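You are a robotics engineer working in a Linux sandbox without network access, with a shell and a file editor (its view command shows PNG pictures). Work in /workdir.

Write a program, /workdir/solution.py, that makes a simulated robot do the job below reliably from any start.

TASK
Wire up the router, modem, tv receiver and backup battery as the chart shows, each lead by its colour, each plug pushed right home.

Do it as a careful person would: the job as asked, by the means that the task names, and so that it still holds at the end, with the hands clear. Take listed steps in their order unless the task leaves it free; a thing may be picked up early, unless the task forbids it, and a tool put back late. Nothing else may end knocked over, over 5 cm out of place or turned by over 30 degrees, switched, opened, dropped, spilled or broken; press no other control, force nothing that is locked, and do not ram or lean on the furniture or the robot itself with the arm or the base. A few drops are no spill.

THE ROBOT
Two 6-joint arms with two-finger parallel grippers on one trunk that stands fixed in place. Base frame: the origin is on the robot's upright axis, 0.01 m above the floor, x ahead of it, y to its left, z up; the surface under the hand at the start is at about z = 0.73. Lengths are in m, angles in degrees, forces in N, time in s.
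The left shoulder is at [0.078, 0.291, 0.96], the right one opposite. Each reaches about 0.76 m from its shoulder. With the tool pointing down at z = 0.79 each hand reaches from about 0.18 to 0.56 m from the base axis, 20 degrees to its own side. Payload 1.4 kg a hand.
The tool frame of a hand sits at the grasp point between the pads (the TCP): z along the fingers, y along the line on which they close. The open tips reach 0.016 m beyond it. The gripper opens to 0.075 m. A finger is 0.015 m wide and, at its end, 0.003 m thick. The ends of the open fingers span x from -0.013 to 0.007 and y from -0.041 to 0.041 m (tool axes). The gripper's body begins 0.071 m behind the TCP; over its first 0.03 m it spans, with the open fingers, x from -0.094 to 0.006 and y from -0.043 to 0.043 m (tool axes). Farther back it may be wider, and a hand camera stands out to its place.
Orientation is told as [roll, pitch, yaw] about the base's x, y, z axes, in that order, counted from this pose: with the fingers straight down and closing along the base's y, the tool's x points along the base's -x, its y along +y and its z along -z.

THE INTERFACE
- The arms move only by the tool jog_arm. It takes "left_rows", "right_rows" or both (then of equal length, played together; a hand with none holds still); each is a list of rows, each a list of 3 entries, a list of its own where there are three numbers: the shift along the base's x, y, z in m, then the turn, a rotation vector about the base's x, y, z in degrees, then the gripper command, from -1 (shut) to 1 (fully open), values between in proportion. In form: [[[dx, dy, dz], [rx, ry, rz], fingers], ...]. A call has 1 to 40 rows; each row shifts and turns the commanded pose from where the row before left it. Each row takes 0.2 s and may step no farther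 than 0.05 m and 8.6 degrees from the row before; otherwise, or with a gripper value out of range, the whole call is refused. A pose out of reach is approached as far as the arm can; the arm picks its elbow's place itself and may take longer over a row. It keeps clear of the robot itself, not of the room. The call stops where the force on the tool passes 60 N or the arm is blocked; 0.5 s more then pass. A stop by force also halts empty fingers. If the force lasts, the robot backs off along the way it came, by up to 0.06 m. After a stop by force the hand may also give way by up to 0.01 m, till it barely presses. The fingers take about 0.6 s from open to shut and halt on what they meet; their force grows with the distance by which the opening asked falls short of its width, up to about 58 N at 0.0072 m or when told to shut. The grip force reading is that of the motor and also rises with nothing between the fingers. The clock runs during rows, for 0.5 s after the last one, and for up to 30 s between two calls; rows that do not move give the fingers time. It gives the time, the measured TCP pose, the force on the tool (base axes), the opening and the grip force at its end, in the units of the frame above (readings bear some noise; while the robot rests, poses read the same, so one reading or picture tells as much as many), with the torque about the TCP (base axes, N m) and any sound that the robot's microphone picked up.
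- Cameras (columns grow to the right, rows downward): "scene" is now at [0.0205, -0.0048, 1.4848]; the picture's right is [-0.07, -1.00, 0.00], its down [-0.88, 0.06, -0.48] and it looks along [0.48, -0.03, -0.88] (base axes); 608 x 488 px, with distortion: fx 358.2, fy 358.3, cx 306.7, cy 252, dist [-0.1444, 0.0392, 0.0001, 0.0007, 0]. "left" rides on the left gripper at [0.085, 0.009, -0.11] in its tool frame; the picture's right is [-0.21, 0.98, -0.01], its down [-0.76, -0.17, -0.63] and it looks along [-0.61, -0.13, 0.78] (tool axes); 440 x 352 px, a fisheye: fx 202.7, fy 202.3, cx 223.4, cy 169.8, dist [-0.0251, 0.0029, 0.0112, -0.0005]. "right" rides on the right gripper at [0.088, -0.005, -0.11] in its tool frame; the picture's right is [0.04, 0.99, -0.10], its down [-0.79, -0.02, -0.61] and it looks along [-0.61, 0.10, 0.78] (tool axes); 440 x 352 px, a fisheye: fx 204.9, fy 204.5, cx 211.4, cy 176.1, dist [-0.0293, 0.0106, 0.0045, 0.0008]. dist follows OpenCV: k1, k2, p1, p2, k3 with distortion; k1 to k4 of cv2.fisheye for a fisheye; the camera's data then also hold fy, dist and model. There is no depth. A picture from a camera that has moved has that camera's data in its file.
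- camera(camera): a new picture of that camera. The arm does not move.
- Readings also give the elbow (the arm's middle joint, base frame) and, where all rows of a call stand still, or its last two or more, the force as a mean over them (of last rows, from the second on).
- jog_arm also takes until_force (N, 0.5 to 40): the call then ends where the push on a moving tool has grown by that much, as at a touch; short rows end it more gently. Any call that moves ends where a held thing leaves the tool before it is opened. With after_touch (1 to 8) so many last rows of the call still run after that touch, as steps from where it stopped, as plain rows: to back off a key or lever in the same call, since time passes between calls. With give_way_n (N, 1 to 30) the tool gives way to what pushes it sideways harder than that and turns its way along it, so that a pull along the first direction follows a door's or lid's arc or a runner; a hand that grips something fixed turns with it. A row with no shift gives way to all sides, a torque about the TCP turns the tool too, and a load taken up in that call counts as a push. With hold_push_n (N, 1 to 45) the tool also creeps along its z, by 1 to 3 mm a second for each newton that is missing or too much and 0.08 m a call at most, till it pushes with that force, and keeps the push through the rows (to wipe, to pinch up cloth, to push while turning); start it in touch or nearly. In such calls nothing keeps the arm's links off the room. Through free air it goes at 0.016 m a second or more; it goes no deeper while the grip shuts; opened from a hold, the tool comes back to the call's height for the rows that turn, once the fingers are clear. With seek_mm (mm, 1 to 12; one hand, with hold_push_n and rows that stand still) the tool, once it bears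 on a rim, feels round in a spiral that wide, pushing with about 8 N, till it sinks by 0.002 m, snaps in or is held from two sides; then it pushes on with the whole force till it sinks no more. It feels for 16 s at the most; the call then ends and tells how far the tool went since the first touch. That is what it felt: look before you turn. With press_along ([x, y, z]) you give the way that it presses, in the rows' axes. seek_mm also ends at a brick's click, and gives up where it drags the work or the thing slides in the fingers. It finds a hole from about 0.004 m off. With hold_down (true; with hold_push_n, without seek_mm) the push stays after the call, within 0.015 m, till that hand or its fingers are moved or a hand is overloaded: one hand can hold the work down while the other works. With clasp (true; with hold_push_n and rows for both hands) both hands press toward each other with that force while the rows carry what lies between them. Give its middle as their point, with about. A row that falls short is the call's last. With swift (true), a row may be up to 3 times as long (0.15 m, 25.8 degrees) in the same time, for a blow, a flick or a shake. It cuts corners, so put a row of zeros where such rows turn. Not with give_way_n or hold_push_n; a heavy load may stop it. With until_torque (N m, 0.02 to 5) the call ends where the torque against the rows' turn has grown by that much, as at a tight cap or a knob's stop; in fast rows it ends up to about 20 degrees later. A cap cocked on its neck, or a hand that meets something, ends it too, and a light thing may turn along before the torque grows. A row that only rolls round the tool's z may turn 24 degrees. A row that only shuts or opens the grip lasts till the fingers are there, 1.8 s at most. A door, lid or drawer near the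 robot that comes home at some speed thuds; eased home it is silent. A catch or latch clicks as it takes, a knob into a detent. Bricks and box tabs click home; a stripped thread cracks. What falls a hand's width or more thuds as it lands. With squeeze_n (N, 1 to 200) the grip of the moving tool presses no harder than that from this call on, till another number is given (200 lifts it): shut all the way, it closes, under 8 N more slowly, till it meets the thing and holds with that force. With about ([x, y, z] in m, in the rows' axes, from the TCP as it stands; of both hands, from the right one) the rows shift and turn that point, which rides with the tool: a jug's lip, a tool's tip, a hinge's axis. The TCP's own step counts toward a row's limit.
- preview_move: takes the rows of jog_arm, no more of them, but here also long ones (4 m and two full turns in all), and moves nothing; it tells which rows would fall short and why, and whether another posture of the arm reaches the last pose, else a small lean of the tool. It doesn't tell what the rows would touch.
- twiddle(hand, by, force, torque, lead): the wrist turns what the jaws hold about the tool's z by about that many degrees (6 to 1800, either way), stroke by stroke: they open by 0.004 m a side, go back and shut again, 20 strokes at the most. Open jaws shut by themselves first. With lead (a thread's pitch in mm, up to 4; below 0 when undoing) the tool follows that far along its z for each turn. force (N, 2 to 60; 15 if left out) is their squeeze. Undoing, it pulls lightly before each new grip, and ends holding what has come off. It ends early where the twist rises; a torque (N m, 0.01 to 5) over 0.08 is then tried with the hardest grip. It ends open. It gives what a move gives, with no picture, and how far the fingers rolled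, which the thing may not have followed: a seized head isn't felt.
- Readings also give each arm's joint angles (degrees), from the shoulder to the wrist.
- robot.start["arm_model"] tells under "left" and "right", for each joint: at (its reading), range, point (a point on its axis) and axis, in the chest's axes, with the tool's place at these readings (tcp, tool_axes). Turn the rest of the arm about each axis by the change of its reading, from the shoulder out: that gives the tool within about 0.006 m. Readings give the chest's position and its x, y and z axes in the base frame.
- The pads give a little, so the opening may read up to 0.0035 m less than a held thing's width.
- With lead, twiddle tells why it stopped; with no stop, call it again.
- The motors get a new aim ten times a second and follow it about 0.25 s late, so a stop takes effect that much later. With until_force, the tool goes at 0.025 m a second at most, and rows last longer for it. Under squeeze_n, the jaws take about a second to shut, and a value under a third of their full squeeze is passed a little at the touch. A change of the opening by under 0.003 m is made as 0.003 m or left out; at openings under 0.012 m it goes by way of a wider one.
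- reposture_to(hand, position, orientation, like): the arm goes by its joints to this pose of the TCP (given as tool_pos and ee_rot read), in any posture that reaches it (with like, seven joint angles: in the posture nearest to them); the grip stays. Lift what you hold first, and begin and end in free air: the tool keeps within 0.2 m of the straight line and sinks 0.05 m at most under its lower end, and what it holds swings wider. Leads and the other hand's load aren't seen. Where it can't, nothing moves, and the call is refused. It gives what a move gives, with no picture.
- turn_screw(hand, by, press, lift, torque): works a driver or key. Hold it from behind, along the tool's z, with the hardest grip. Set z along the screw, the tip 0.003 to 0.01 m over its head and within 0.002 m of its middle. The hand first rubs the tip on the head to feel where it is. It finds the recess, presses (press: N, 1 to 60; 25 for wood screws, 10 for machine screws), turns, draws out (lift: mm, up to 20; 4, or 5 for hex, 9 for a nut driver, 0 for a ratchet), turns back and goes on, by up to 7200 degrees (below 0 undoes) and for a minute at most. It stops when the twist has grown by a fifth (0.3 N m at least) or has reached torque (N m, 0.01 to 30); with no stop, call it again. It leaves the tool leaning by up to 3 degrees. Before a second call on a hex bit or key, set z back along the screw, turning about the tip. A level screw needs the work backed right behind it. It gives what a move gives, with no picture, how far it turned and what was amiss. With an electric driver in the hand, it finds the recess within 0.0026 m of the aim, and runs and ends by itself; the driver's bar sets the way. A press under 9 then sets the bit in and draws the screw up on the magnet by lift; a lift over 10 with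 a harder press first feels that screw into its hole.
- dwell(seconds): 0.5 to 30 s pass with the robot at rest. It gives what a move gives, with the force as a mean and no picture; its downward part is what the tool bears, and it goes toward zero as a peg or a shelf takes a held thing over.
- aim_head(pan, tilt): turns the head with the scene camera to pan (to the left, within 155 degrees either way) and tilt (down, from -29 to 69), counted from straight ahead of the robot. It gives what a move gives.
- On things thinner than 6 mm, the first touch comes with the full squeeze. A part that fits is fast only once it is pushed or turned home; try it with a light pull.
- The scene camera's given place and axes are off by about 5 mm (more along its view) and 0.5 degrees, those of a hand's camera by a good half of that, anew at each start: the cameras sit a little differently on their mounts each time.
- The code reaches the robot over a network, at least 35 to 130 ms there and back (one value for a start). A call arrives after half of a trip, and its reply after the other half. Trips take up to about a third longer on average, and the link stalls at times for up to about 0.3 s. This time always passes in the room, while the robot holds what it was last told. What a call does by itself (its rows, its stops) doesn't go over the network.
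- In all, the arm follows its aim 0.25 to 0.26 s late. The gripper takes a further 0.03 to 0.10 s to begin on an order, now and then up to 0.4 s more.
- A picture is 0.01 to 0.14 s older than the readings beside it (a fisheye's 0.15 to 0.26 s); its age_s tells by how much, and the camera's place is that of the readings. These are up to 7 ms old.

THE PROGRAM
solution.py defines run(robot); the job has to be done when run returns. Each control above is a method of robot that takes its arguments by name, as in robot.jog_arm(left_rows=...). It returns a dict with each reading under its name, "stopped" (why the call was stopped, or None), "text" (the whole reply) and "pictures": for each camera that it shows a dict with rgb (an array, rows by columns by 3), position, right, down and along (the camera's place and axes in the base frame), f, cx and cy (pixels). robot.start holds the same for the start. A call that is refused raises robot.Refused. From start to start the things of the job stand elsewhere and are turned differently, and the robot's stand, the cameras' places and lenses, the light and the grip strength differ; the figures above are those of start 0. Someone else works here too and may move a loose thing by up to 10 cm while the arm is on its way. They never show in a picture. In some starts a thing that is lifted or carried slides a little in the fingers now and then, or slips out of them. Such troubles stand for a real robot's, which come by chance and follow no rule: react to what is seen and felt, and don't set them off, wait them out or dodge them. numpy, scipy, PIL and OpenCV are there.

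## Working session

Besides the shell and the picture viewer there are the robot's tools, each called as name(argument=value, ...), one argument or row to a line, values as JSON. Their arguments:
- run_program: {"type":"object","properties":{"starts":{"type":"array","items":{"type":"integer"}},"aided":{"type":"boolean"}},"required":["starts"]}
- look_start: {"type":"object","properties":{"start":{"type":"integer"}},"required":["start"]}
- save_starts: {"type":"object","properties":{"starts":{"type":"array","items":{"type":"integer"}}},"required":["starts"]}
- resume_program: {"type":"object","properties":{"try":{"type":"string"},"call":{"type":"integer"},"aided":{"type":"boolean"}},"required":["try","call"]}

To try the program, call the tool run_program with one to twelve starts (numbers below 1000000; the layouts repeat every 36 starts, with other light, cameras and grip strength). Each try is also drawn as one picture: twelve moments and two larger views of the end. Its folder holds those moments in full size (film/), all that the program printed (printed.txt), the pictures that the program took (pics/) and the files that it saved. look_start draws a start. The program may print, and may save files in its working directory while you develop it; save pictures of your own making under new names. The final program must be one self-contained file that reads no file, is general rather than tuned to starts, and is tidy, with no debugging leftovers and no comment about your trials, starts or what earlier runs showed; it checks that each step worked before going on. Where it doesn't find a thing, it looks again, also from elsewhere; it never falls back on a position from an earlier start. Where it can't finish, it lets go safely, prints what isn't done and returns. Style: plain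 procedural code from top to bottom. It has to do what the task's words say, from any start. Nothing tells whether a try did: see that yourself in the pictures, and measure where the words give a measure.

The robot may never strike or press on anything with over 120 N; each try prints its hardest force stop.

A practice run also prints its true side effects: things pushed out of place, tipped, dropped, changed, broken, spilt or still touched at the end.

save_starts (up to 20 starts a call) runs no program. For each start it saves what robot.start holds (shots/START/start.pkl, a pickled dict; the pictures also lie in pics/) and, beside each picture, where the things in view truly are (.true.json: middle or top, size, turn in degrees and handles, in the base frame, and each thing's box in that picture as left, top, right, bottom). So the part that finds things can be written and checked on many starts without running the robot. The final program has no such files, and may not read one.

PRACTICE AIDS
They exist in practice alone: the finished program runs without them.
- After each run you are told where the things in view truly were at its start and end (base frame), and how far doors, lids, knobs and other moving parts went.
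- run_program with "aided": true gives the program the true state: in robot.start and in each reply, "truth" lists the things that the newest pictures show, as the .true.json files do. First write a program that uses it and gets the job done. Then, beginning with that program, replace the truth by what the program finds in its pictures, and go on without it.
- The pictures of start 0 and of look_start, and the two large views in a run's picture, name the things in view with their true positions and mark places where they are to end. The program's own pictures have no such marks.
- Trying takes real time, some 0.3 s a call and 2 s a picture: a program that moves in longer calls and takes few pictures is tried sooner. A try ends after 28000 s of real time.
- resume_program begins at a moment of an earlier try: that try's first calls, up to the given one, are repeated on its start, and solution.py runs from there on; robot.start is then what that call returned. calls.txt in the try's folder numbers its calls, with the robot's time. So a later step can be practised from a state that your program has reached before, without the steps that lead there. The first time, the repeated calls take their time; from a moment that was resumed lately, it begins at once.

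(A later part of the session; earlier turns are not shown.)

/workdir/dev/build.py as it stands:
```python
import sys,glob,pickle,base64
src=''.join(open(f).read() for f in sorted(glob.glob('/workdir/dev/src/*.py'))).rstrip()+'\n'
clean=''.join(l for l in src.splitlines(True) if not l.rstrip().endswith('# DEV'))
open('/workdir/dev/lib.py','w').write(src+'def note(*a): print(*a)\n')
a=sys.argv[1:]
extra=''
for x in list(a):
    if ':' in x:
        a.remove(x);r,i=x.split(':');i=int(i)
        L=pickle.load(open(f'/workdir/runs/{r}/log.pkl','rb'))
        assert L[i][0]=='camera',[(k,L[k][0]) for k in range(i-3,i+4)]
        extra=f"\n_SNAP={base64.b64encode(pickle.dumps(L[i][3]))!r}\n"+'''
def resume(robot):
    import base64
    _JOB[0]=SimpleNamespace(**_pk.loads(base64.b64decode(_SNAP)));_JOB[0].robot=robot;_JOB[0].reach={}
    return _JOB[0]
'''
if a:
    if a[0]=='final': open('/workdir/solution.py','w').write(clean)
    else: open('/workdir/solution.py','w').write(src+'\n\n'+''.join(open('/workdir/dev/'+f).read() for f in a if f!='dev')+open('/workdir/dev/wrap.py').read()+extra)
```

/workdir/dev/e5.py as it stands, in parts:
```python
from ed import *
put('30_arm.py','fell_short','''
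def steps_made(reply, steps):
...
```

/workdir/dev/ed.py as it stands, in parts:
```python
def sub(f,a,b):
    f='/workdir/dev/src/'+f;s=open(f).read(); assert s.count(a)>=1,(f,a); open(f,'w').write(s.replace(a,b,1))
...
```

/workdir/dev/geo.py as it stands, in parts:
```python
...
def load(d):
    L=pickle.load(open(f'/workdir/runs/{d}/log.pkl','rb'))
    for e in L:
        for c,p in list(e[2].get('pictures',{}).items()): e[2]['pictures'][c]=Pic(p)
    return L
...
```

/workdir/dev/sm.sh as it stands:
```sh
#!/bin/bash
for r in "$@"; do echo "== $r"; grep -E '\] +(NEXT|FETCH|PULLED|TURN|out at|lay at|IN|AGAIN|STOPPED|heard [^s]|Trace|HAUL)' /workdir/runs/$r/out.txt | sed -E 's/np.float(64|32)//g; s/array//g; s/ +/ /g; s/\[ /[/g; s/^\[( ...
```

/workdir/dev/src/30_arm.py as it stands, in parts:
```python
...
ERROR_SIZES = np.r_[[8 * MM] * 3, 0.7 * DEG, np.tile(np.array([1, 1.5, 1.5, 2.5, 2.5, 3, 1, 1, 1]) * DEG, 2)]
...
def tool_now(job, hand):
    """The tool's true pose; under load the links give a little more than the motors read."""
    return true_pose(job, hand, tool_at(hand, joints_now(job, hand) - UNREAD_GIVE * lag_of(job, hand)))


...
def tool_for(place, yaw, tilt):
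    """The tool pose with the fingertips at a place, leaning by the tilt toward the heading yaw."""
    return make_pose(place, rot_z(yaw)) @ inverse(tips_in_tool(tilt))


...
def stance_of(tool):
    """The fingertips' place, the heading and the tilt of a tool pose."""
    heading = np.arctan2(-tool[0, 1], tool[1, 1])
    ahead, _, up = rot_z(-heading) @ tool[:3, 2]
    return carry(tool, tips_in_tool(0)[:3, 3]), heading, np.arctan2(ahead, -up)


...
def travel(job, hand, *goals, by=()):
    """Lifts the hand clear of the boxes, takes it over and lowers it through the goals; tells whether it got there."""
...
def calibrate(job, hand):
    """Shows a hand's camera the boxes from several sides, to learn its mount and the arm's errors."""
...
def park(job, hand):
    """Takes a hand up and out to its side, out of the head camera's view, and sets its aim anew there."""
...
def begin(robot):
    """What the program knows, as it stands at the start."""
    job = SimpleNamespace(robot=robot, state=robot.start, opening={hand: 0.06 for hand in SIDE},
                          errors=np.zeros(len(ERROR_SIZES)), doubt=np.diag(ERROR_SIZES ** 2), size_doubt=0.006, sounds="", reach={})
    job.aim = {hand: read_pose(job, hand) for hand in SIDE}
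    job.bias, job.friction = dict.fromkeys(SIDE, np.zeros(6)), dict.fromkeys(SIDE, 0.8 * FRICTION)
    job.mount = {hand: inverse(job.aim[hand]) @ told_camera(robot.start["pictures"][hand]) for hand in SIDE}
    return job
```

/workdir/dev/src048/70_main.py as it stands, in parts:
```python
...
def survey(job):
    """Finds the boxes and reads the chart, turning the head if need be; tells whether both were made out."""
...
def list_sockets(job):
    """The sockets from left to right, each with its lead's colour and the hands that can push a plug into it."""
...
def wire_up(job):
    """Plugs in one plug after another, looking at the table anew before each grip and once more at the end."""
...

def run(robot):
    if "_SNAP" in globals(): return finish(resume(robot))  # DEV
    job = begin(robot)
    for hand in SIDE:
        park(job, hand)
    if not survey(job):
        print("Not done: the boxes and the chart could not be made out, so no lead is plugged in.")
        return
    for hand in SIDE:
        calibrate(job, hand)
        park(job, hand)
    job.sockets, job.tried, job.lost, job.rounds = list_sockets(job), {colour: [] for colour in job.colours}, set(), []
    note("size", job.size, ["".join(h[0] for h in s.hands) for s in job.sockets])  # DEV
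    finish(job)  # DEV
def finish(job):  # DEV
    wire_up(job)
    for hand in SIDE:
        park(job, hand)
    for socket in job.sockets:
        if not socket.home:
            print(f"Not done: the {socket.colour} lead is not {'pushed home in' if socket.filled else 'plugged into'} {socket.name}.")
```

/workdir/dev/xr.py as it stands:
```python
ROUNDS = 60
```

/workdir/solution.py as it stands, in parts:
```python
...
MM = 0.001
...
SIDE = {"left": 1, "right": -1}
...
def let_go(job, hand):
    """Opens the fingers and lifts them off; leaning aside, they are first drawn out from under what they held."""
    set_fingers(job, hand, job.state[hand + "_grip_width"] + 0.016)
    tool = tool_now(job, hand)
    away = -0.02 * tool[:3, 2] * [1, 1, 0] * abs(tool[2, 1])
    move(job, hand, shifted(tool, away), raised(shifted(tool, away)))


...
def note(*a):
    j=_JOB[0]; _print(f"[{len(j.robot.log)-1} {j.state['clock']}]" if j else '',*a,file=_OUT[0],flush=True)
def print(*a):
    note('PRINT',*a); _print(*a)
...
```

View /tmp/m.png

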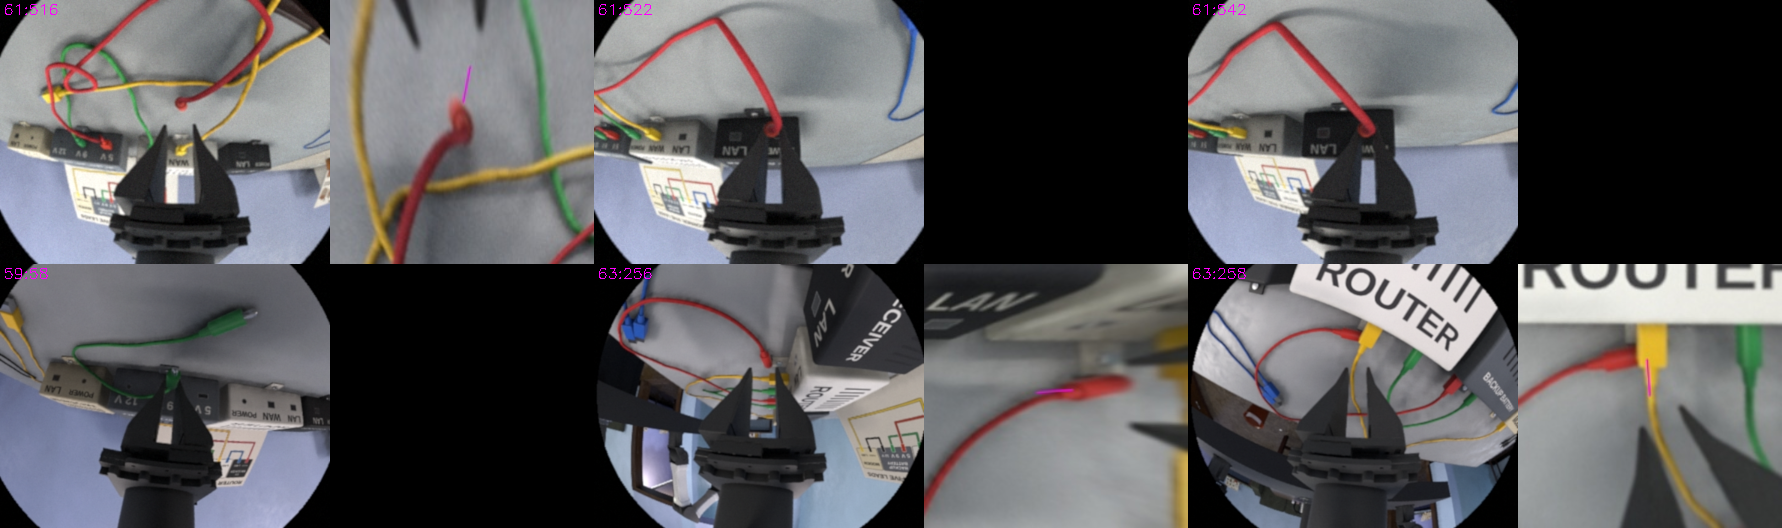

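```bash
cd /workdir/dev; sed -n '24,$p' src/10_head.py | grep -E "^def |\"\"\"" | paste -sd' ' | cut -c1-1800; cat src/20_row.py | head -60; cat src/45_chart.py
```

```text
def rot_x(a): def rot_y(a): def rot_z(a): def make_pose(place, axes=np.eye(3)): def inverse(pose): def carry(pose, points): def shifted(pose, shift): def nudged(pose, step):     """The pose shifted by step[:3] and turned in place by the rotation vector step[3:6].""" def step_between(start, goal):     """The step that nudges one pose into another.""" def unit(vectors): def direction(heading): def wrapped(angle): def times_near(places, others, reach):     """How many of the other places lie within reach of each of these, seen from above.""" def project(picture, camera, points):     """The pixels at which a camera at that pose sees the points.""" def rays_of(picture, pixels):     """Unit rays, in the camera's axes, through the pixels.""" def told_camera(picture):     """The camera's pose in the base frame as the picture's data tell it.""" def grey_of(picture): def sample(image, pixels):     """The image's values at a two-dimensional array of pixels.""" def paint_hull(mask, pixels, value=1): def corners(xs, ys, zs):
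# ---------------------------------------------------------------- the row of boxes

# The boxes keep their middles whatever their size. Millimetres at size 1:
# name, middle y, width, depth, height, shade, the name's (y, depth, width, height) on the lid,
# the same for the vents, and the sockets from left to right as (label, kind, y).
BOXES = [
    ("TV RECEIVER", 235, 110, 100, 57.8, 35, (0.5, 25.6, 86.6, 9.5), None,
     [("POWER", "round", 26.15), ("LAN", "network", -26.4)]),
    ("ROUTER", 85, 150, 100, 58, 190, (-0.1, 25.3, 113.4, 20.2), (2.35, 69.7, 104.8, 37),
     [("LAN", "network", 50.6), ("WAN", "network", 0), ("POWER", "round", -50.45)]),
    ("BACKUP BATTERY", -85, 150, 100, 62.1, 70, (-0.65, 25.45, 117, 9.7), (2.35, 69.7, 104.8, 37),
     [("5 V", "flat", 50.6), ("9 V", "round", 0.1), ("12 V", "round", -50.4)]),
    ("MODEM", -235, 110, 90, 58.1, 160, (0.6, 23.15, 84.4, 16.4), (1.8, 62.6, 76.9, 33.1),
     [("POWER", "round", 26.5), ("LAN", "network", -26)]),
]
LABELS = {"POWER": (0.1, 39.8, 8), "LAN": (0, 30.6, 10.7), "WAN": (0.8, 36, 11),
          "5 V": (0.25, 23.5, 11), "9 V": (0, 23.1, 11), "12 V": (-0.2, 31.8, 11)}
MOUTHS = {"round": (6.2, 6.2), "network": (13, 9.3), "flat": (13.3, 5.4)}
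SOCKET_Z, LABEL_Z = 28, 46.8
DOTS_PER_MM = 4


def draw_mark(what, width, height, shade, margin):
    """A drawing of a socket, the vents or a word, with a margin of the box's shade round it."""
    shape = round((height + 2 * margin) * DOTS_PER_MM), round((width + 2 * margin) * DOTS_PER_MM)
    y, x = (np.indices(shape) - (np.reshape(shape, (2, 1, 1)) - 1) / 2) / DOTS_PER_MM
    outside = np.hypot(x, y) - width / 2 if what == "round" else np.maximum(abs(x) - width / 2, abs(y) - height / 2)
    drawing = np.full(shape, shade, np.float32)
    if what in MOUTHS:
        drawing[outside < 0.5] = 130
        drawing[outside < 0] = 25
    elif what == "vents":
        pitch = width * 0.12
        drawing[(outside < 0) & (abs(x - np.round(x / pitch) * pitch) < width / 52)] = 25
    else:
        word = Image.new("L", (1300, 200))
        ImageDraw.Draw(word).text((20, 20), what, font=ImageFont.load_default(120), fill=255, stroke_width=3)
        ink = np.pad(np.float32(word.crop(word.getbbox())) / 255, 1)
        ink = sample(ink, np.dstack([(x / width + 0.5) * (ink.shape[1] - 2), (y / height + 0.5) * (ink.shape[0] - 2)]) + 0.5)
        drawing += ink * ((200 if shade < 100 else 25) - shade)
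    return cv2.GaussianBlur(drawing, (0, 0), 0.3 * DOTS_PER_MM)


def on_box(box, offset, size):
    """The place of a point given in mm from the foot of the middle of a box's front."""
    middle = np.array([box[3] / 2, 0, 0])
    return ([0, box[1], 0] + middle + (offset - middle) * size) * MM


def list_marks():
    """All that is printed on the boxes or cut into them, as flat marks that a camera can be placed by."""
    marks = []
    for box in BOXES:
        name, _, _, _, height, shade, title, vents, sockets = box
        front = dict(box=box, down=np.array([0, 0, -1.0]), out=np.array([-1.0, 0, 0]))
        lid = dict(box=box, down=np.array([-1.0, 0, 0]), out=np.array([0, 0, 1.0]))
        for label, kind, y in sockets:
            shift, *extent = LABELS[label]
            marks.append(SimpleNamespace(offset=[0, y, SOCKET_Z], drawing=draw_mark(kind, *MOUTHS[kind], shade, 4), **front))
            marks.append(SimpleNamespace(offset=[0.75, y + shift, LABEL_Z], drawing=draw_mark(label, *extent, shade, 4), **front))
# ---------------------------------------------------------------- the chart

# The chart leans back behind the boxes. In shares of its width from its top left corner:
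# where each box is drawn, and where the leads leave the ten drawn sockets.
CHART_WIDTH, CHART_LEAN, CHART_HEIGHT = 0.42, 31 * DEG, 0.71
DRAWN_BOXES = [(0.033, 0.228), (0.238, 0.491), (0.5, 0.758), (0.768, 0.96)]
DRAWN_SOCKETS = [0.089, 0.17, 0.285, 0.364, 0.441, 0.551, 0.629, 0.708, 0.824, 0.903]


def find_chart(picture, camera):
    """A function that gives the place of a point on the chart, from its shares across and down."""
    pattern = np.full((71, 100), 200, np.float32)
    pattern[2:7, 3:94] = 120
    for (left, right), box in zip(DRAWN_BOXES, BOXES):
        pattern[11:32, round(100 * left):round(100 * right)] = box[5] + 20
    grey, cell, options = cv2.GaussianBlur(grey_of(picture), (0, 0), 1), CHART_WIDTH / 100, []
    grid = np.dstack(np.meshgrid(np.arange(0.5, -0.5, -cell), np.arange(0.38, -0.08, -cell)))
    for yaw in np.arange(-36, 37, 3) * DEG:
        axes = rot_z(yaw) @ rot_y(CHART_LEAN)
        for x in np.arange(0.06, 0.4, 0.02):
            plane = [x, 0, 0] + grid @ axes[:, 1:].T
            _, score, _, (i, j) = cv2.minMaxLoc(cv2.matchTemplate(sample(grey, project(picture, camera, plane)), pattern, cv2.TM_CCOEFF_NORMED))
            options.append((score, plane[j, i], -CHART_WIDTH * axes[:, 1:].T))
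    _, corner, sides = max(options, key=lambda option: option[0])
    return lambda shares: corner + (np.asarray(shares) - 0.005) @ sides


def read_chart(picture, camera):
    """The colour of the lead that the chart shows at each socket, and the chart's corners; None if unclear."""
    on_chart = find_chart(picture, camera)

    def colours_at(across, down):
        return sample(np.float32(picture["rgb"]), project(picture, camera, on_chart(np.dstack(np.meshgrid(across, down)))))

    white = np.median(colours_at(np.linspace(0.1, 0.9, 40), np.linspace(0.37, 0.6, 10)), axis=(0, 1))
    colours = []
    for across in DRAWN_SOCKETS:
        stub = colours_at(across + np.linspace(-0.022, 0.022, 15), np.linspace(0.32, 0.365, 8)).mean(0, keepdims=True) / white
        likeness = {colour: found.max() for colour, found in colour_maps(stub, 0.15).items()}
        likeness["black"] = 0.3 * (stub.max(-1).min() < 0.65)
        colours.append(max(likeness, key=likeness.get) if max(likeness.values()) > 0.25 else None)
    if None in colours or any(colours.count(colour) != 2 for colour in colours):
        return None
    sights = on_chart([[0, 0], [1, 0], [0, CHART_HEIGHT], [1, CHART_HEIGHT]]) - camera[:3, 3]
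    return colours, camera[:3, 3] - sights * camera[2, 3] / sights[2:, 2].mean()
```

```bash
cd /workdir/dev; export OMP_NUM_THREADS=1; cat > e6.py <<'E'
from ed import *
s=open('src/70_main.py').read()
s=s[:s.index('def run(robot):')]+'''def get_ready(job):
    """Finds the boxes, reads the chart and places both hands against the boxes; tells what is amiss, if anything."""
    for hand in SIDE:
        park(job, hand)
    if not survey(job):
        return "the boxes and the chart could not be made out"
    for hand in SIDE:
        if not (calibrate(job, hand) or calibrate(job, hand)):
            return f"the {hand} hand's camera could not make out the boxes"
        park(job, hand)
    job.sockets, job.tried, job.lost, job.rounds = list_sockets(job), {colour: [] for colour in job.colours}, set(), []
    note("size", job.size, ["".join(h[0] for h in s.hands) for s in job.sockets])  # DEV
    return None


def stand_clear(job, hand):
    """Sets down on the table whatever a hand still carries, and takes the hand out of the way."""
    if not job.opening[hand]:
        place, heading, tilt = stance_of(tool_now(job, hand))
        if place[0] < -0.04 or place[2] > 0.04:
            travel(job, hand, tool_for([-0.11, place[1], 3 * MM], heading, tilt))
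        let_go(job, hand)
    park(job, hand)


def run(robot):
    if "_SNAP" in globals(): return finish(resume(robot))  # DEV
    job = begin(robot)
    try:
        trouble = get_ready(job)
        if not trouble:
            wire_up(job)
    except robot.Refused as refusal:
        trouble = f"the robot refused a call ({refusal})"
    for hand in SIDE:
        with suppress(robot.Refused):
            stand_clear(job, hand)
    left = [socket for socket in job.sockets if not socket.home]
    if trouble:
        print(f"Stopped early: {trouble}.")
    if not job.sockets:
        print("Not done: no lead is plugged in.")
    for socket in left:
        print(f"Not done: the {socket.colour} lead is not {'pushed home in' if socket.filled else 'plugged into'} {socket.name}.")
'''
s=s.replace('''    left = [socket for socket in job.sockets if not socket.home]
''','').replace('''    for socket in left:
        print(''','''    for socket in job.sockets:
        if not socket.home:
            print(''')
open('src/70_main.py','w').write(s)
sub('30_arm.py','''job = SimpleNamespace(robot=robot, state=robot.start, opening={hand: 0.06 for hand in SIDE},
                          errors=np.zeros(len(ERROR_SIZES)), doubt=np.diag(ERROR_SIZES ** 2), size_doubt=0.006, sounds="", reach={})''','''job = SimpleNamespace(robot=robot, state=robot.start, opening=dict.fromkeys(SIDE, 0.06), sounds="", sockets=[], reach={},
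                          errors=np.zeros(len(ERROR_SIZES)), doubt=np.diag(ERROR_SIZES ** 2), size_doubt=0.006)''')
E
python3 e6.py; python3 build.py final; python3 - <<'E'
import ast,collections,builtins
s=open('/workdir/solution.py').read();t=ast.parse(s)
names=collections.Counter(n.id for n in ast.walk(t) if isinstance(n,ast.Name) and isinstance(n.ctx,ast.Load))
top=[n.name for n in t.body if isinstance(n,ast.FunctionDef)]+[x.id for n in t.body if isinstance(n,ast.Assign) for y in n.targets for x in ast.walk(y) if isinstance(x,ast.Name)]+[a.asname or a.name for n in t.body if isinstance(n,(ast.Import,ast.ImportFrom)) for a in n.names]
print('unused',[n for n in top if not names[n]])
for f in t.body:
    if isinstance(f,ast.FunctionDef):
        st={n.id for n in ast.walk(f) if isinstance(n,ast.Name) and isinstance(n.ctx,ast.Store)}|{a.arg for n in ast.walk(f) if isinstance(n,ast.arguments) for a in n.args+n.kwonlyargs+[x for x in(n.vararg,n.kwarg) if x]}|{n.name for n in ast.walk(f) if isinstance(n,ast.FunctionDef) and n is not f}
        ld={n.id for n in ast.walk(f) if isinstance(n,ast.Name) and isinstance(n.ctx,ast.Load)}
        if st-ld-{'_'}: print(f.name,'unused local',st-ld-{'_'})
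        if ld-st-set(top)-set(dir(builtins)): print(f.name,'undefined',ld-st-set(top)-set(dir(builtins)))
print(len(s.splitlines()),max(map(len,s.splitlines())))
import sys;sys.path.insert(0,'.')
from geo import *
L=load('050_start61');print({k for l in L if l[0]=='camera' for k in l[2]},{(l[0],str(l[2].get('heard'))) for l in L})
E
cp /dev/null /dev/null
```

```text
unused ['run']
run undefined {'refusal'}
1907 144
{'pictures', 'stopped', 'view', 'text', 'taken', 'truth'} {('jog_arm', 'snap'), ('start', 'None'), ('reposture_to', 'None'), ('camera', 'None'), ('jog_arm', 'pop'), ('jog_arm', 'None')}cp: '/dev/null' and '/dev/null' are the same file
```

```bash
cd /workdir/dev; echo "" > xr.py; python3 build.py dev xr.py
```

```text
(no output)
```

run_program(
  starts=[101,102,103,105,107,72],
)

```text
start 101: the program ran to its end; ended at 975 s after 535 calls; force stops 0; side effects: none; picture: runs/051_start101/film.png
truly, at the start (base frame, m): blue lead middle [0.461, 0.669, 0.736]; blue network plug middle [0.359, 0.611, 0.741], turned 127.0 degrees; blue network plug middle [0.357, 0.689, 0.739], turned 97.0 degrees; red lead middle [0.44, 0.569, 0.735]; red round plug middle [0.335, 0.437, 0.739], turned 139.0 degrees; red flat plug middle [0.297, 0.527, 0.738], turned 140.0 degrees; green lead middle [0.314, 0.159, 0.735]; green round plug middle [0.223, 0.247, 0.739], turned 35.0 degrees; green round plug middle [0.335, 0.273, 0.739], turned 16.0 degrees; black lead middle [0.545, -0.243, 0.735]; black round plug middle [0.458, -0.296, 0.739], turned 102.0 degrees; black round plug middle [0.439, -0.268, 0.739], turned 118.0 degrees; yellow lead middle [0.463, -0.126, 0.735]; yellow network plug middle [0.307, -0.162, 0.739],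 turned 113.0 degrees; yellow network plug middle [0.303, -0.136, 0.739], turned 102.0 degrees
truly, at the end (base frame, m): blue lead middle [0.317, 0.331, 0.751]; blue network plug middle [0.417, 0.312, 0.761], turned -82.0 degrees; blue network plug middle [0.404, 0.383, 0.762], turned -80.0 degrees; red lead middle [0.308, 0.277, 0.749]; red round plug middle [0.393, 0.434, 0.761], turned -77.0 degrees; red flat plug middle [0.446, 0.144, 0.761], turned -81.0 degrees; green lead middle [0.35, 0.135, 0.749]; green round plug middle [0.434, 0.211, 0.761], turned 101.0 degrees; green round plug middle [0.456, 0.094, 0.761], turned 99.0 degrees; black lead middle [0.369, -0.004, 0.748]; black round plug middle [0.465, 0.045, 0.761], turned -82.0 degrees; black round plug middle [0.479, -0.027, 0.761], turned -80.0 degrees; yellow lead middle [0.327, 0.072, 0.742]; yellow network plug middle [0.427, 0.262, 0.761], turned -80.0 degrees; yellow network plug middle [0.49, -0.079, 0.761], turned -81.0 degrees

start 102: the program ran to its end; ended at 922 s after 497 calls; force stops 0; side effects: none; picture: runs/051_start102/film.png
truly, at the start (base frame, m): blue lead middle [0.489, 0.38, 0.745]; blue network plug middle [0.372, 0.388, 0.749], turned 81.0 degrees; blue network plug middle [0.419, 0.459, 0.749], turned 41.0 degrees; red lead middle [0.608, 0.329, 0.745]; red round plug middle [0.47, 0.294, 0.749], turned 77.0 degrees; red flat plug middle [0.446, 0.321, 0.748], turned 92.0 degrees; green lead middle [0.459, -0.03, 0.745]; green round plug middle [0.395, 0.041, 0.749], turned 18.0 degrees; green round plug middle [0.406, 0.08, 0.749], turned 30.0 degrees; black lead middle [0.522, -0.513, 0.746]; black round plug middle [0.42, -0.505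, 0.749], turned 94.0 degrees; black round plug middle [0.425, -0.533, 0.749], turned 75.0 degrees; yellow lead middle [0.506, -0.409, 0.745]; yellow network plug middle [0.346, -0.372, 0.749], turned 66.0 degrees; yellow network plug middle [0.363, -0.336, 0.749], turned 65.0 degrees
truly, at the end (base frame, m): blue lead middle [0.398, 0.145, 0.758]; blue network plug middle [0.502, 0.188, 0.771], turned -88.0 degrees; blue network plug middle [0.504, 0.114, 0.771], turned -88.0 degrees; red lead middle [0.385, 0.09, 0.755]; red round plug middle [0.497, 0.239, 0.77], turned 94.0 degrees; red flat plug middle [0.507, -0.055, 0.77], turned 87.0 degrees; green lead middle [0.403, -0.048, 0.755]; green round plug middle [0.506, 0.014, 0.771], turned -87.0 degrees; green round plug middle [0.51, -0.106, 0.77], turned -88.0 degrees; black lead middle [0.417, -0.196, 0.758]; black round plug middle [0.515, -0.23, 0.77], turned -88.0 degrees; black round plug middle [0.512, -0.157, 0.771], turned -85.0 degrees; yellow lead middle [0.397, -0.109, 0.755]; yellow network plug middle [0.518, -0.281, 0.77], turned -89.0 degrees; yellow network plug middle [0.506, 0.063, 0.771], turned -86.0 degrees

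start 103: the program ran to its end; ended at 867 s after 464 calls; force stops 0; side effects: none; picture: runs/051_start103/film.png
truly, at the start (base frame, m): blue lead middle [0.582, 0.493, 0.733]; blue network plug middle [0.477, 0.485, 0.737], turned 80.0 degrees; blue network plug middle [0.471, 0.516, 0.737], turned 82.0 degrees; red lead middle [0.549, 0.364, 0.733]; red round plug middle [0.381, 0.363, 0.737], turned 96.0 degrees; red flat plug middle [0.419, 0.44, 0.736], turned 87.0 degrees; green lead middle [0.448, -0.056, 0.733]; green round plug middle [0.353, 0.008, 0.737], turned 48.0 degrees; green round plug middle [0.386, 0.032, 0.737], turned 63.0 degrees; black lead middle [0.484, -0.371, 0.733]; black round plug middle [0.383, -0.408, 0.737], turned 95.0 degrees; black round plug middle [0.377, -0.373, 0.737], turned 104.0 degrees; yellow lead middle [0.572, -0.313, 0.734]; yellow network plug middle [0.463, -0.259, 0.737], turned 124.0 degrees; yellow network plug middle [0.485, -0.194, 0.737], turned 104.0 degrees
truly, at the end (base frame, m): blue lead middle [0.394, 0.154, 0.746]; blue network plug middle [0.495, 0.143, 0.76], turned -84.0 degrees; blue network plug middle [0.488, 0.212, 0.759], turned -84.0 degrees; red lead middle [0.39, 0.082, 0.756]; red round plug middle [0.48, 0.267, 0.759], turned 96.0 degrees; red flat plug middle [0.511, -0.026, 0.76], turned -85.0 degrees; green lead middle [0.407, -0.007, 0.744]; green round plug middle [0.505, 0.037, 0.76], turned -84.0 degrees; green round plug middle [0.517, -0.079, 0.76], turned -85.0 degrees; black lead middle [0.423, -0.179, 0.746]; black round plug middle [0.523, -0.132, 0.76], turned -83.0 degrees; black round plug middle [0.53, -0.201, 0.76], turned -84.0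 degrees; yellow lead middle [0.428, -0.109, 0.746]; yellow network plug middle [0.501, 0.09, 0.76], turned 98.0 degrees; yellow network plug middle [0.538, -0.255, 0.76], turned 96.0 degrees; red tape gun middle [0.438, 0.862, 0.759], turned 16.0 degrees

start 105: the program ran to its end; ended at 791 s after 409 calls; force stops 0; side effects: none; picture: runs/051_start105/film.png
truly, at the start (base frame, m): blue lead middle [0.357, 0.409, 0.738]; blue network plug middle [0.293, 0.305, 0.741], turned 142.0 degrees; blue network plug middle [0.249, 0.395, 0.741], turned 122.0 degrees; red lead middle [0.441, 0.309, 0.738]; red round plug middle [0.302, 0.222, 0.741], turned 78.0 degrees; red flat plug middle [0.339, 0.238, 0.74], turned 131.0 degrees; green lead middle [0.447, 0.031, 0.739]; green round plug middle [0.37, 0.121, 0.741], turned 28.0 degrees; green round plug middle [0.462, 0.149, 0.742], turned 10.0 degrees; black lead middle [0.516, -0.421, 0.738]; black round plug middle [0.432, -0.493, 0.741], turned 125.0 degrees; black round plug middle [0.416, -0.45, 0.741], turned 119.0 degrees; yellow lead middle [0.551, -0.32, 0.738]; yellow network plug middle [0.432, -0.279, 0.741], turned 135.0 degrees; yellow network plug middle [0.433, -0.236, 0.742], turned 106.0 degrees
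truly, at the end (base frame, m): blue lead middle [0.354, 0.16, 0.75]; blue network plug middle [0.455, 0.209, 0.763], turned -85.0 degrees; blue network plug middle [0.462, 0.136, 0.763], turned -85.0 degrees; red lead middle [0.336, 0.085, 0.746]; red round plug middle [0.449, 0.261, 0.763], turned -85.0 degrees; red flat plug middle [0.475, -0.033, 0.764], turned -85.0 degrees; green lead middle [0.379, -0.029, 0.753]; green round plug middle [0.468, 0.034, 0.763], turned 96.0 degrees; green round plug middle [0.48, -0.084, 0.763], turned 95.0 degrees; black lead middle [0.384, -0.175, 0.749]; black round plug middle [0.484, -0.135, 0.763], turned -84.0 degrees; black round plug middle [0.491, -0.207, 0.763], turned -84.0 degrees; yellow lead middle [0.365, -0.07, 0.747]; yellow network plug middle [0.466, 0.085, 0.763], turned -84.0 degrees; yellow network plug middle [0.497, -0.26, 0.763], turned -85.0 degrees; red tape gun middle [0.39, 0.825, 0.764], turned -39.0 degrees

start 107: the program ran to its end; ended at 909 s after 466 calls; force stops 0; side effects: none; picture: runs/051_start107/film.png
truly, at the start (base frame, m): blue lead middle [0.474, 0.487, 0.739]; blue network plug middle [0.373, 0.525, 0.742], turned 59.0 degrees; blue network plug middle [0.394, 0.559, 0.742], turned 59.0 degrees; red lead middle [0.405, 0.408, 0.741]; red round plug middle [0.37, 0.278, 0.742], turned 103.0 degrees; red flat plug middle [0.311, 0.286, 0.741], turned 133.0 degrees; green lead middle [0.326, 0.081, 0.739]; green round plug middle [0.3, 0.186, 0.742], turned 8.0 degrees; green round plug middle [0.323, 0.191, 0.742], turned 5.0 degrees; black lead middle [0.414, -0.326, 0.739]; black round plug middle [0.297, -0.347, 0.742], turned 91.0 degrees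; black round plug middle [0.334, -0.252, 0.742], turned 66.0 degrees; yellow lead middle [0.488, -0.159, 0.756]; yellow network plug middle [0.406, -0.176, 0.744], turned 68.0 degrees; yellow network plug middle [0.298, -0.158, 0.742], turned 66.0 degrees
truly, at the end (base frame, m): blue lead middle [0.34, 0.223, 0.75]; blue network plug middle [0.438, 0.204, 0.763], turned -87.0 degrees; blue network plug middle [0.433, 0.279, 0.763], turned -86.0 degrees; red lead middle [0.31, 0.16, 0.753]; red round plug middle [0.428, 0.33, 0.763], turned -85.0 degrees; red flat plug middle [0.449, 0.034, 0.763], turned -87.0 degrees; green lead middle [0.343, 0.039, 0.75]; green round plug middle [0.444, 0.107, 0.763], turned -86.0 degrees; green round plug middle [0.452, -0.014, 0.763], turned -86.0 degrees; black lead middle [0.356, -0.103, 0.751]; black round plug middle [0.455, -0.063, 0.763], turned -86.0 degrees; black round plug middle [0.461, -0.139, 0.763], turned -85.0 degrees; yellow lead middle [0.323, -0.047, 0.75]; yellow network plug middle [0.442, 0.155, 0.763], turned -85.0 degrees; yellow network plug middle [0.466, -0.189, 0.763], turned -87.0 degrees; red tape gun middle [0.381, 0.918, 0.765], turned 51.0 degrees

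start 72: the program ran to its end; ended at 799 s after 443 calls; force stops 0; side effects: none; picture: runs/051_start72/film.png
truly, at the start (base frame, m): blue lead middle [0.548, 0.384, 0.733]; blue network plug middle [0.455, 0.408, 0.736], turned 53.0 degrees; blue network plug middle [0.446, 0.441, 0.736], turned 68.0 degrees; red lead middle [0.471, 0.293, 0.732]; red round plug middle [0.326, 0.261, 0.736], turned 37.0 degrees; red flat plug middle [0.33, 0.346, 0.735], turned 88.0 degrees; green lead middle [0.312, 0.063, 0.733]; green round plug middle [0.322, 0.186, 0.736], turned -18.0 degrees; green round plug middle [0.401, 0.134, 0.736], turned -31.0 degrees; black lead middle [0.574, -0.392, 0.733]; black round plug middle [0.518, -0.447, 0.736], turned 91.0 degrees; black round plug middle [0.465, -0.444, 0.736], turned 118.0 degrees; yellow lead middle [0.501, -0.454, 0.735]; yellow network plug middle [0.349, -0.493, 0.736], turned 90.0 degrees; yellow network plug middle [0.354, -0.396, 0.736], turned 32.0 degrees
truly, at the end (base frame, m): blue lead middle [0.372, 0.15, 0.744]; blue network plug middle [0.479, 0.187, 0.758], turned -93.0 degrees; blue network plug middle [0.476, 0.114, 0.758], turned -92.0 degrees; red lead middle [0.342, 0.085, 0.74]; red round plug middle [0.479, 0.24, 0.758], turned -93.0 degrees; red flat plug middle [0.466, -0.055, 0.758], turned -94.0 degrees; green lead middle [0.36, -0.042, 0.743]; green round plug middle [0.469, 0.013, 0.758], turned -92.0 degrees; green round plug middle [0.463, -0.106, 0.758], turned -92.0 degrees; black lead middle [0.365, -0.179, 0.748]; black round plug middle [0.459, -0.229, 0.758], turned -93.0 degrees; black round plug middle [0.461, -0.157, 0.76], turned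 -91.0 degrees; yellow lead middle [0.367, -0.102, 0.744]; yellow network plug middle [0.458, -0.282, 0.758], turned -93.0 degrees; yellow network plug middle [0.473, 0.063, 0.758], turned -91.0 degrees
```

```bash
cd /workdir/dev; ls ../runs/051_start101 ../runs/051_start101/film | head -40 | paste -sd' '; grep -h PRINT ../runs/051*/out.txt; for r in ../runs/051*; do echo -n "$(basename $r) $(grep -c 'heard.*snap' $r/out.txt) $(grep -c 'heard.*pop' $r/out.txt); "; done; echo; ./sm.sh 051_start{101,102,103,105,107,72} | grep -v " [012]; IN$" | grep -v "TURN.*out" | cut -c1-130
```

```text
../runs/051_start101: calls.txt film film.png log.pkl out.txt pics printed.txt solution.py  ../runs/051_start101/film: 00_0s.png 01_44s.png 02_102s.png 03_171s.png 04_243s.png 05_353s.png 06_480s.png 07_552s.png 08_636s.png 09_761s.png 10_871s.png 11_975s.png
051_start101 10 0; 051_start102 10 0; 051_start103 10 0; 051_start105 10 0; 051_start107 10 0; 051_start72 10 0; 
== 051_start101

77 green round [-172 70] 104 0.73 L 77 >ROUT.POWER 0; lay [-78 50] from 106 to 60
89 green round [-74 50] 65 0.7 L 76 >ROUT.POWER 1; BLK; IN
137 yellow net [-90 -214] -59 0.71 L 59 >MODE.LAN 1; lay [-147 -200] from -61 to -80
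266 red round [-72 104] 47 0.75 L 57 >RECE.POWER 0; lay [-101 150] from 47 to 60
398 blue net [-70 344] -265 0.65 L 91 >ROUT.LAN 1; lay [-216 425] from -53 to -50
411 blue net [-166 382] 198 0.67 L 35 >RECE.LAN 2
464 blue net [-52 342] 38 0.67 L 84 >ROUT.LAN 6; lay [-147 475] from -24 to 50
477 blue net [-80 356] -27 0.72 L 44 >ROUT.LAN 7; IN
== 051_start102

34 TURN green [-116 87] 125 ('right', 0, 15, 70)
115 FETCH red [-51 329] -170 0.66 ('left', -3, 15, 0.0); lay [-193 325] from 180 to 180
308 blue net [-40 108] -4 0.75 L 75 >ROUT.LAN 0; lay [-101 150] from 2 to 0
364 black round [-118 -322] 110 0.73 L 53 >BATT.12 V 1; lay [-147 -300] from 95 to 70
376 black round [-118 -268] 40 0.77 L 55 >MODE.POWER 2
388 black round [-110 -272] 47 0.69 L 67 >BATT.12 V 3; lay [-170 -250] from 56 to 90
418 black round [-90 -332] -68 0.61 L 81 >BATT.12 V 5; lay [-101 -150] from -68 to 10
431 black round [-110 -334] -58 0.79 L 80 >MODE.POWER 6; IN
== 051_start103

49 green round [-70 -16] -23 0.7 L 86 >BATT.9 V 1; lay [-124 -25] from -21 to -60
132 yellow net [-78 -84] 155 0.77 L 72 >MODE.LAN 1; lay [-101 -250] from 78 to -60
176 yellow net [-92 -58] -9 0.85 L 88 >ROUT.WAN 0; lay [-124 75] from 12 to 70
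252 red round [-20 -60] -32 0.74 L 56 >RECE.POWER 0; lay [-147 200] from -51 to 70
265 red round [-186 278] 110 0.8 L 84 >RECE.POWER 1; lay [-101 275] from 110 to 70
346 black round [-76 -142] 32 0.8 L 73 >BATT.12 V 0; BLK; IN
377 FETCH blue [2 497] 172 0.62 ('left', -3, 15, 0.04); lay [-124 500] from 163 to 160
428 blue net [-80 260] 65 0.82 L 75 >RECE.LAN 0; lay [-124 275] from 69 to 60
== 051_start105

49 green round [-58 -28] -48 0.66 L 86 >BATT.9 V 1; lay [-147 25] from -39 to -70
124 red flat [-92 176] -52 0.66 L 126 >BATT.5 V 1; lay [-124 250] from -110 to -110
197 yellow net [-108 -154] 122 0.7 L 128 >MODE.LAN 1; lay [-101 -300] from 122 to -50
270 blue net [-86 282] 62 0.67 L 84 >ROUT.LAN 1; lay [-78 150] from 71 to 40
345 black round [-78 -292] -61 0.61 L 82 >BATT.12 V 1; lay [-101 -100] from -65 to -30
== 051_start107

34 green round [-124 130] 88 0.78 L 84 >BATT.9 V 0; lay [-78 75] from 94 to 80
156 yellow net [-102 -172] 74 0.78 L 117 >ROUT.WAN 0; lay [-124 -125] from 76 to 60
168 yellow net [-126 -130] 59 0.78 L 28 >ROUT.WAN 1; lay [-101 100] from 57 to 70
180 yellow net [-104 90] 76 0.78 L 117 >ROUT.WAN 2; lay [-124 75] from 78 to 50
193 yellow net [-132 72] 70 0.74 L 30 >ROUT.WAN 3; lay [-101 -25] from 65 to 0
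205 yellow net [-108 -22] 32 0.71 L 28 >ROUT.WAN 4
205 HAUL False ('right', 0.12, ((1.0183028882606298), ([-0.17, -0.5 , 0 ]), (1.39626340159
219 yellow net [-186 -348] 117 0.75 L 110 >ROUT.WAN 5; lay [-124 -200] from 117 to 80
233 yellow net [-122 -202] 86 0.75 L 107 >ROUT.WAN 6; IN
408 blue net [-90 318] 36 0.63 L 83 >ROUT.LAN 1; lay [-124 425] from -50 to 0
== 051_start72

187 yellow net [-68 -132] 72 0.74 L 129 >MODE.LAN 1; lay [-78 -450] from 74 to -80
227 yellow net [-136 -182] 25 0.81 L 43 >ROUT.WAN 0; lay [-101 -150] from 25 to 50
283 black round [-114 -290] 67 0.7 L 63 >BATT.12 V 1; lay [-147 -275] from 62 to 80
329 black round [-178 -190] 137 0.75 L 73 >BATT.12 V 0; lay [-147 -150] from 135 to 100
341 black round [-142 -152] 106 0.79 L 74 >BATT.12 V 1; BLK; IN
407 blue net [-74 210] 34 0.83 L 76 >RECE.LAN 0; lay [-124 250] from 34 to 60
```

View /workdir/runs/051_start103/film.png

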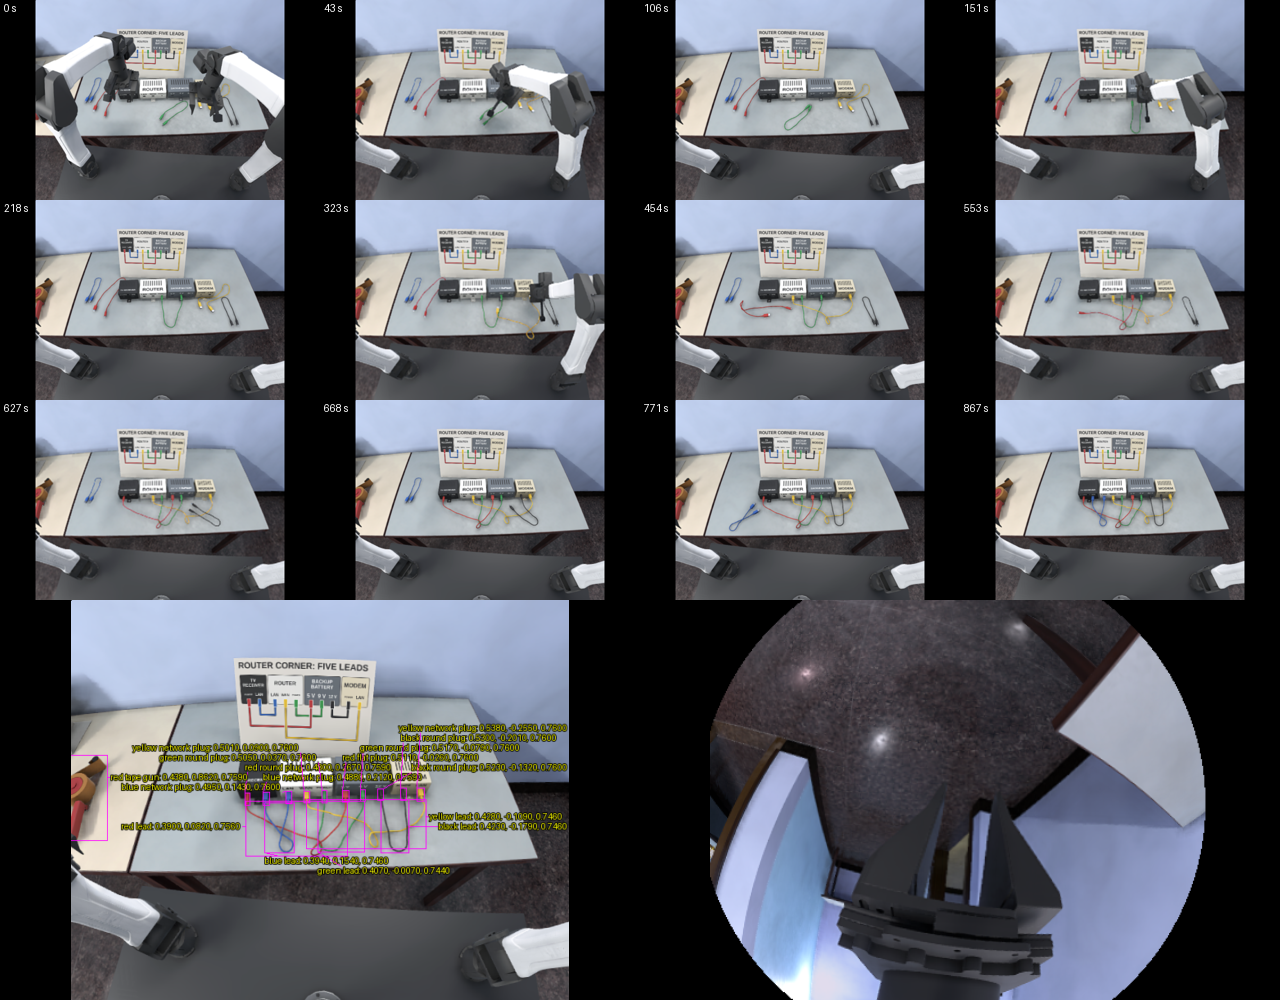

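```bash
cd /workdir/dev; cp -r src src051; python3 build.py final; grep -nE "DEV|note\(|dev_|truth|open\(|pickle" ../solution.py; md5sum ../solution.py
```

```text
57d100a0f3cc26f00ad8ebc3e1c302e2  ../solution.py
```

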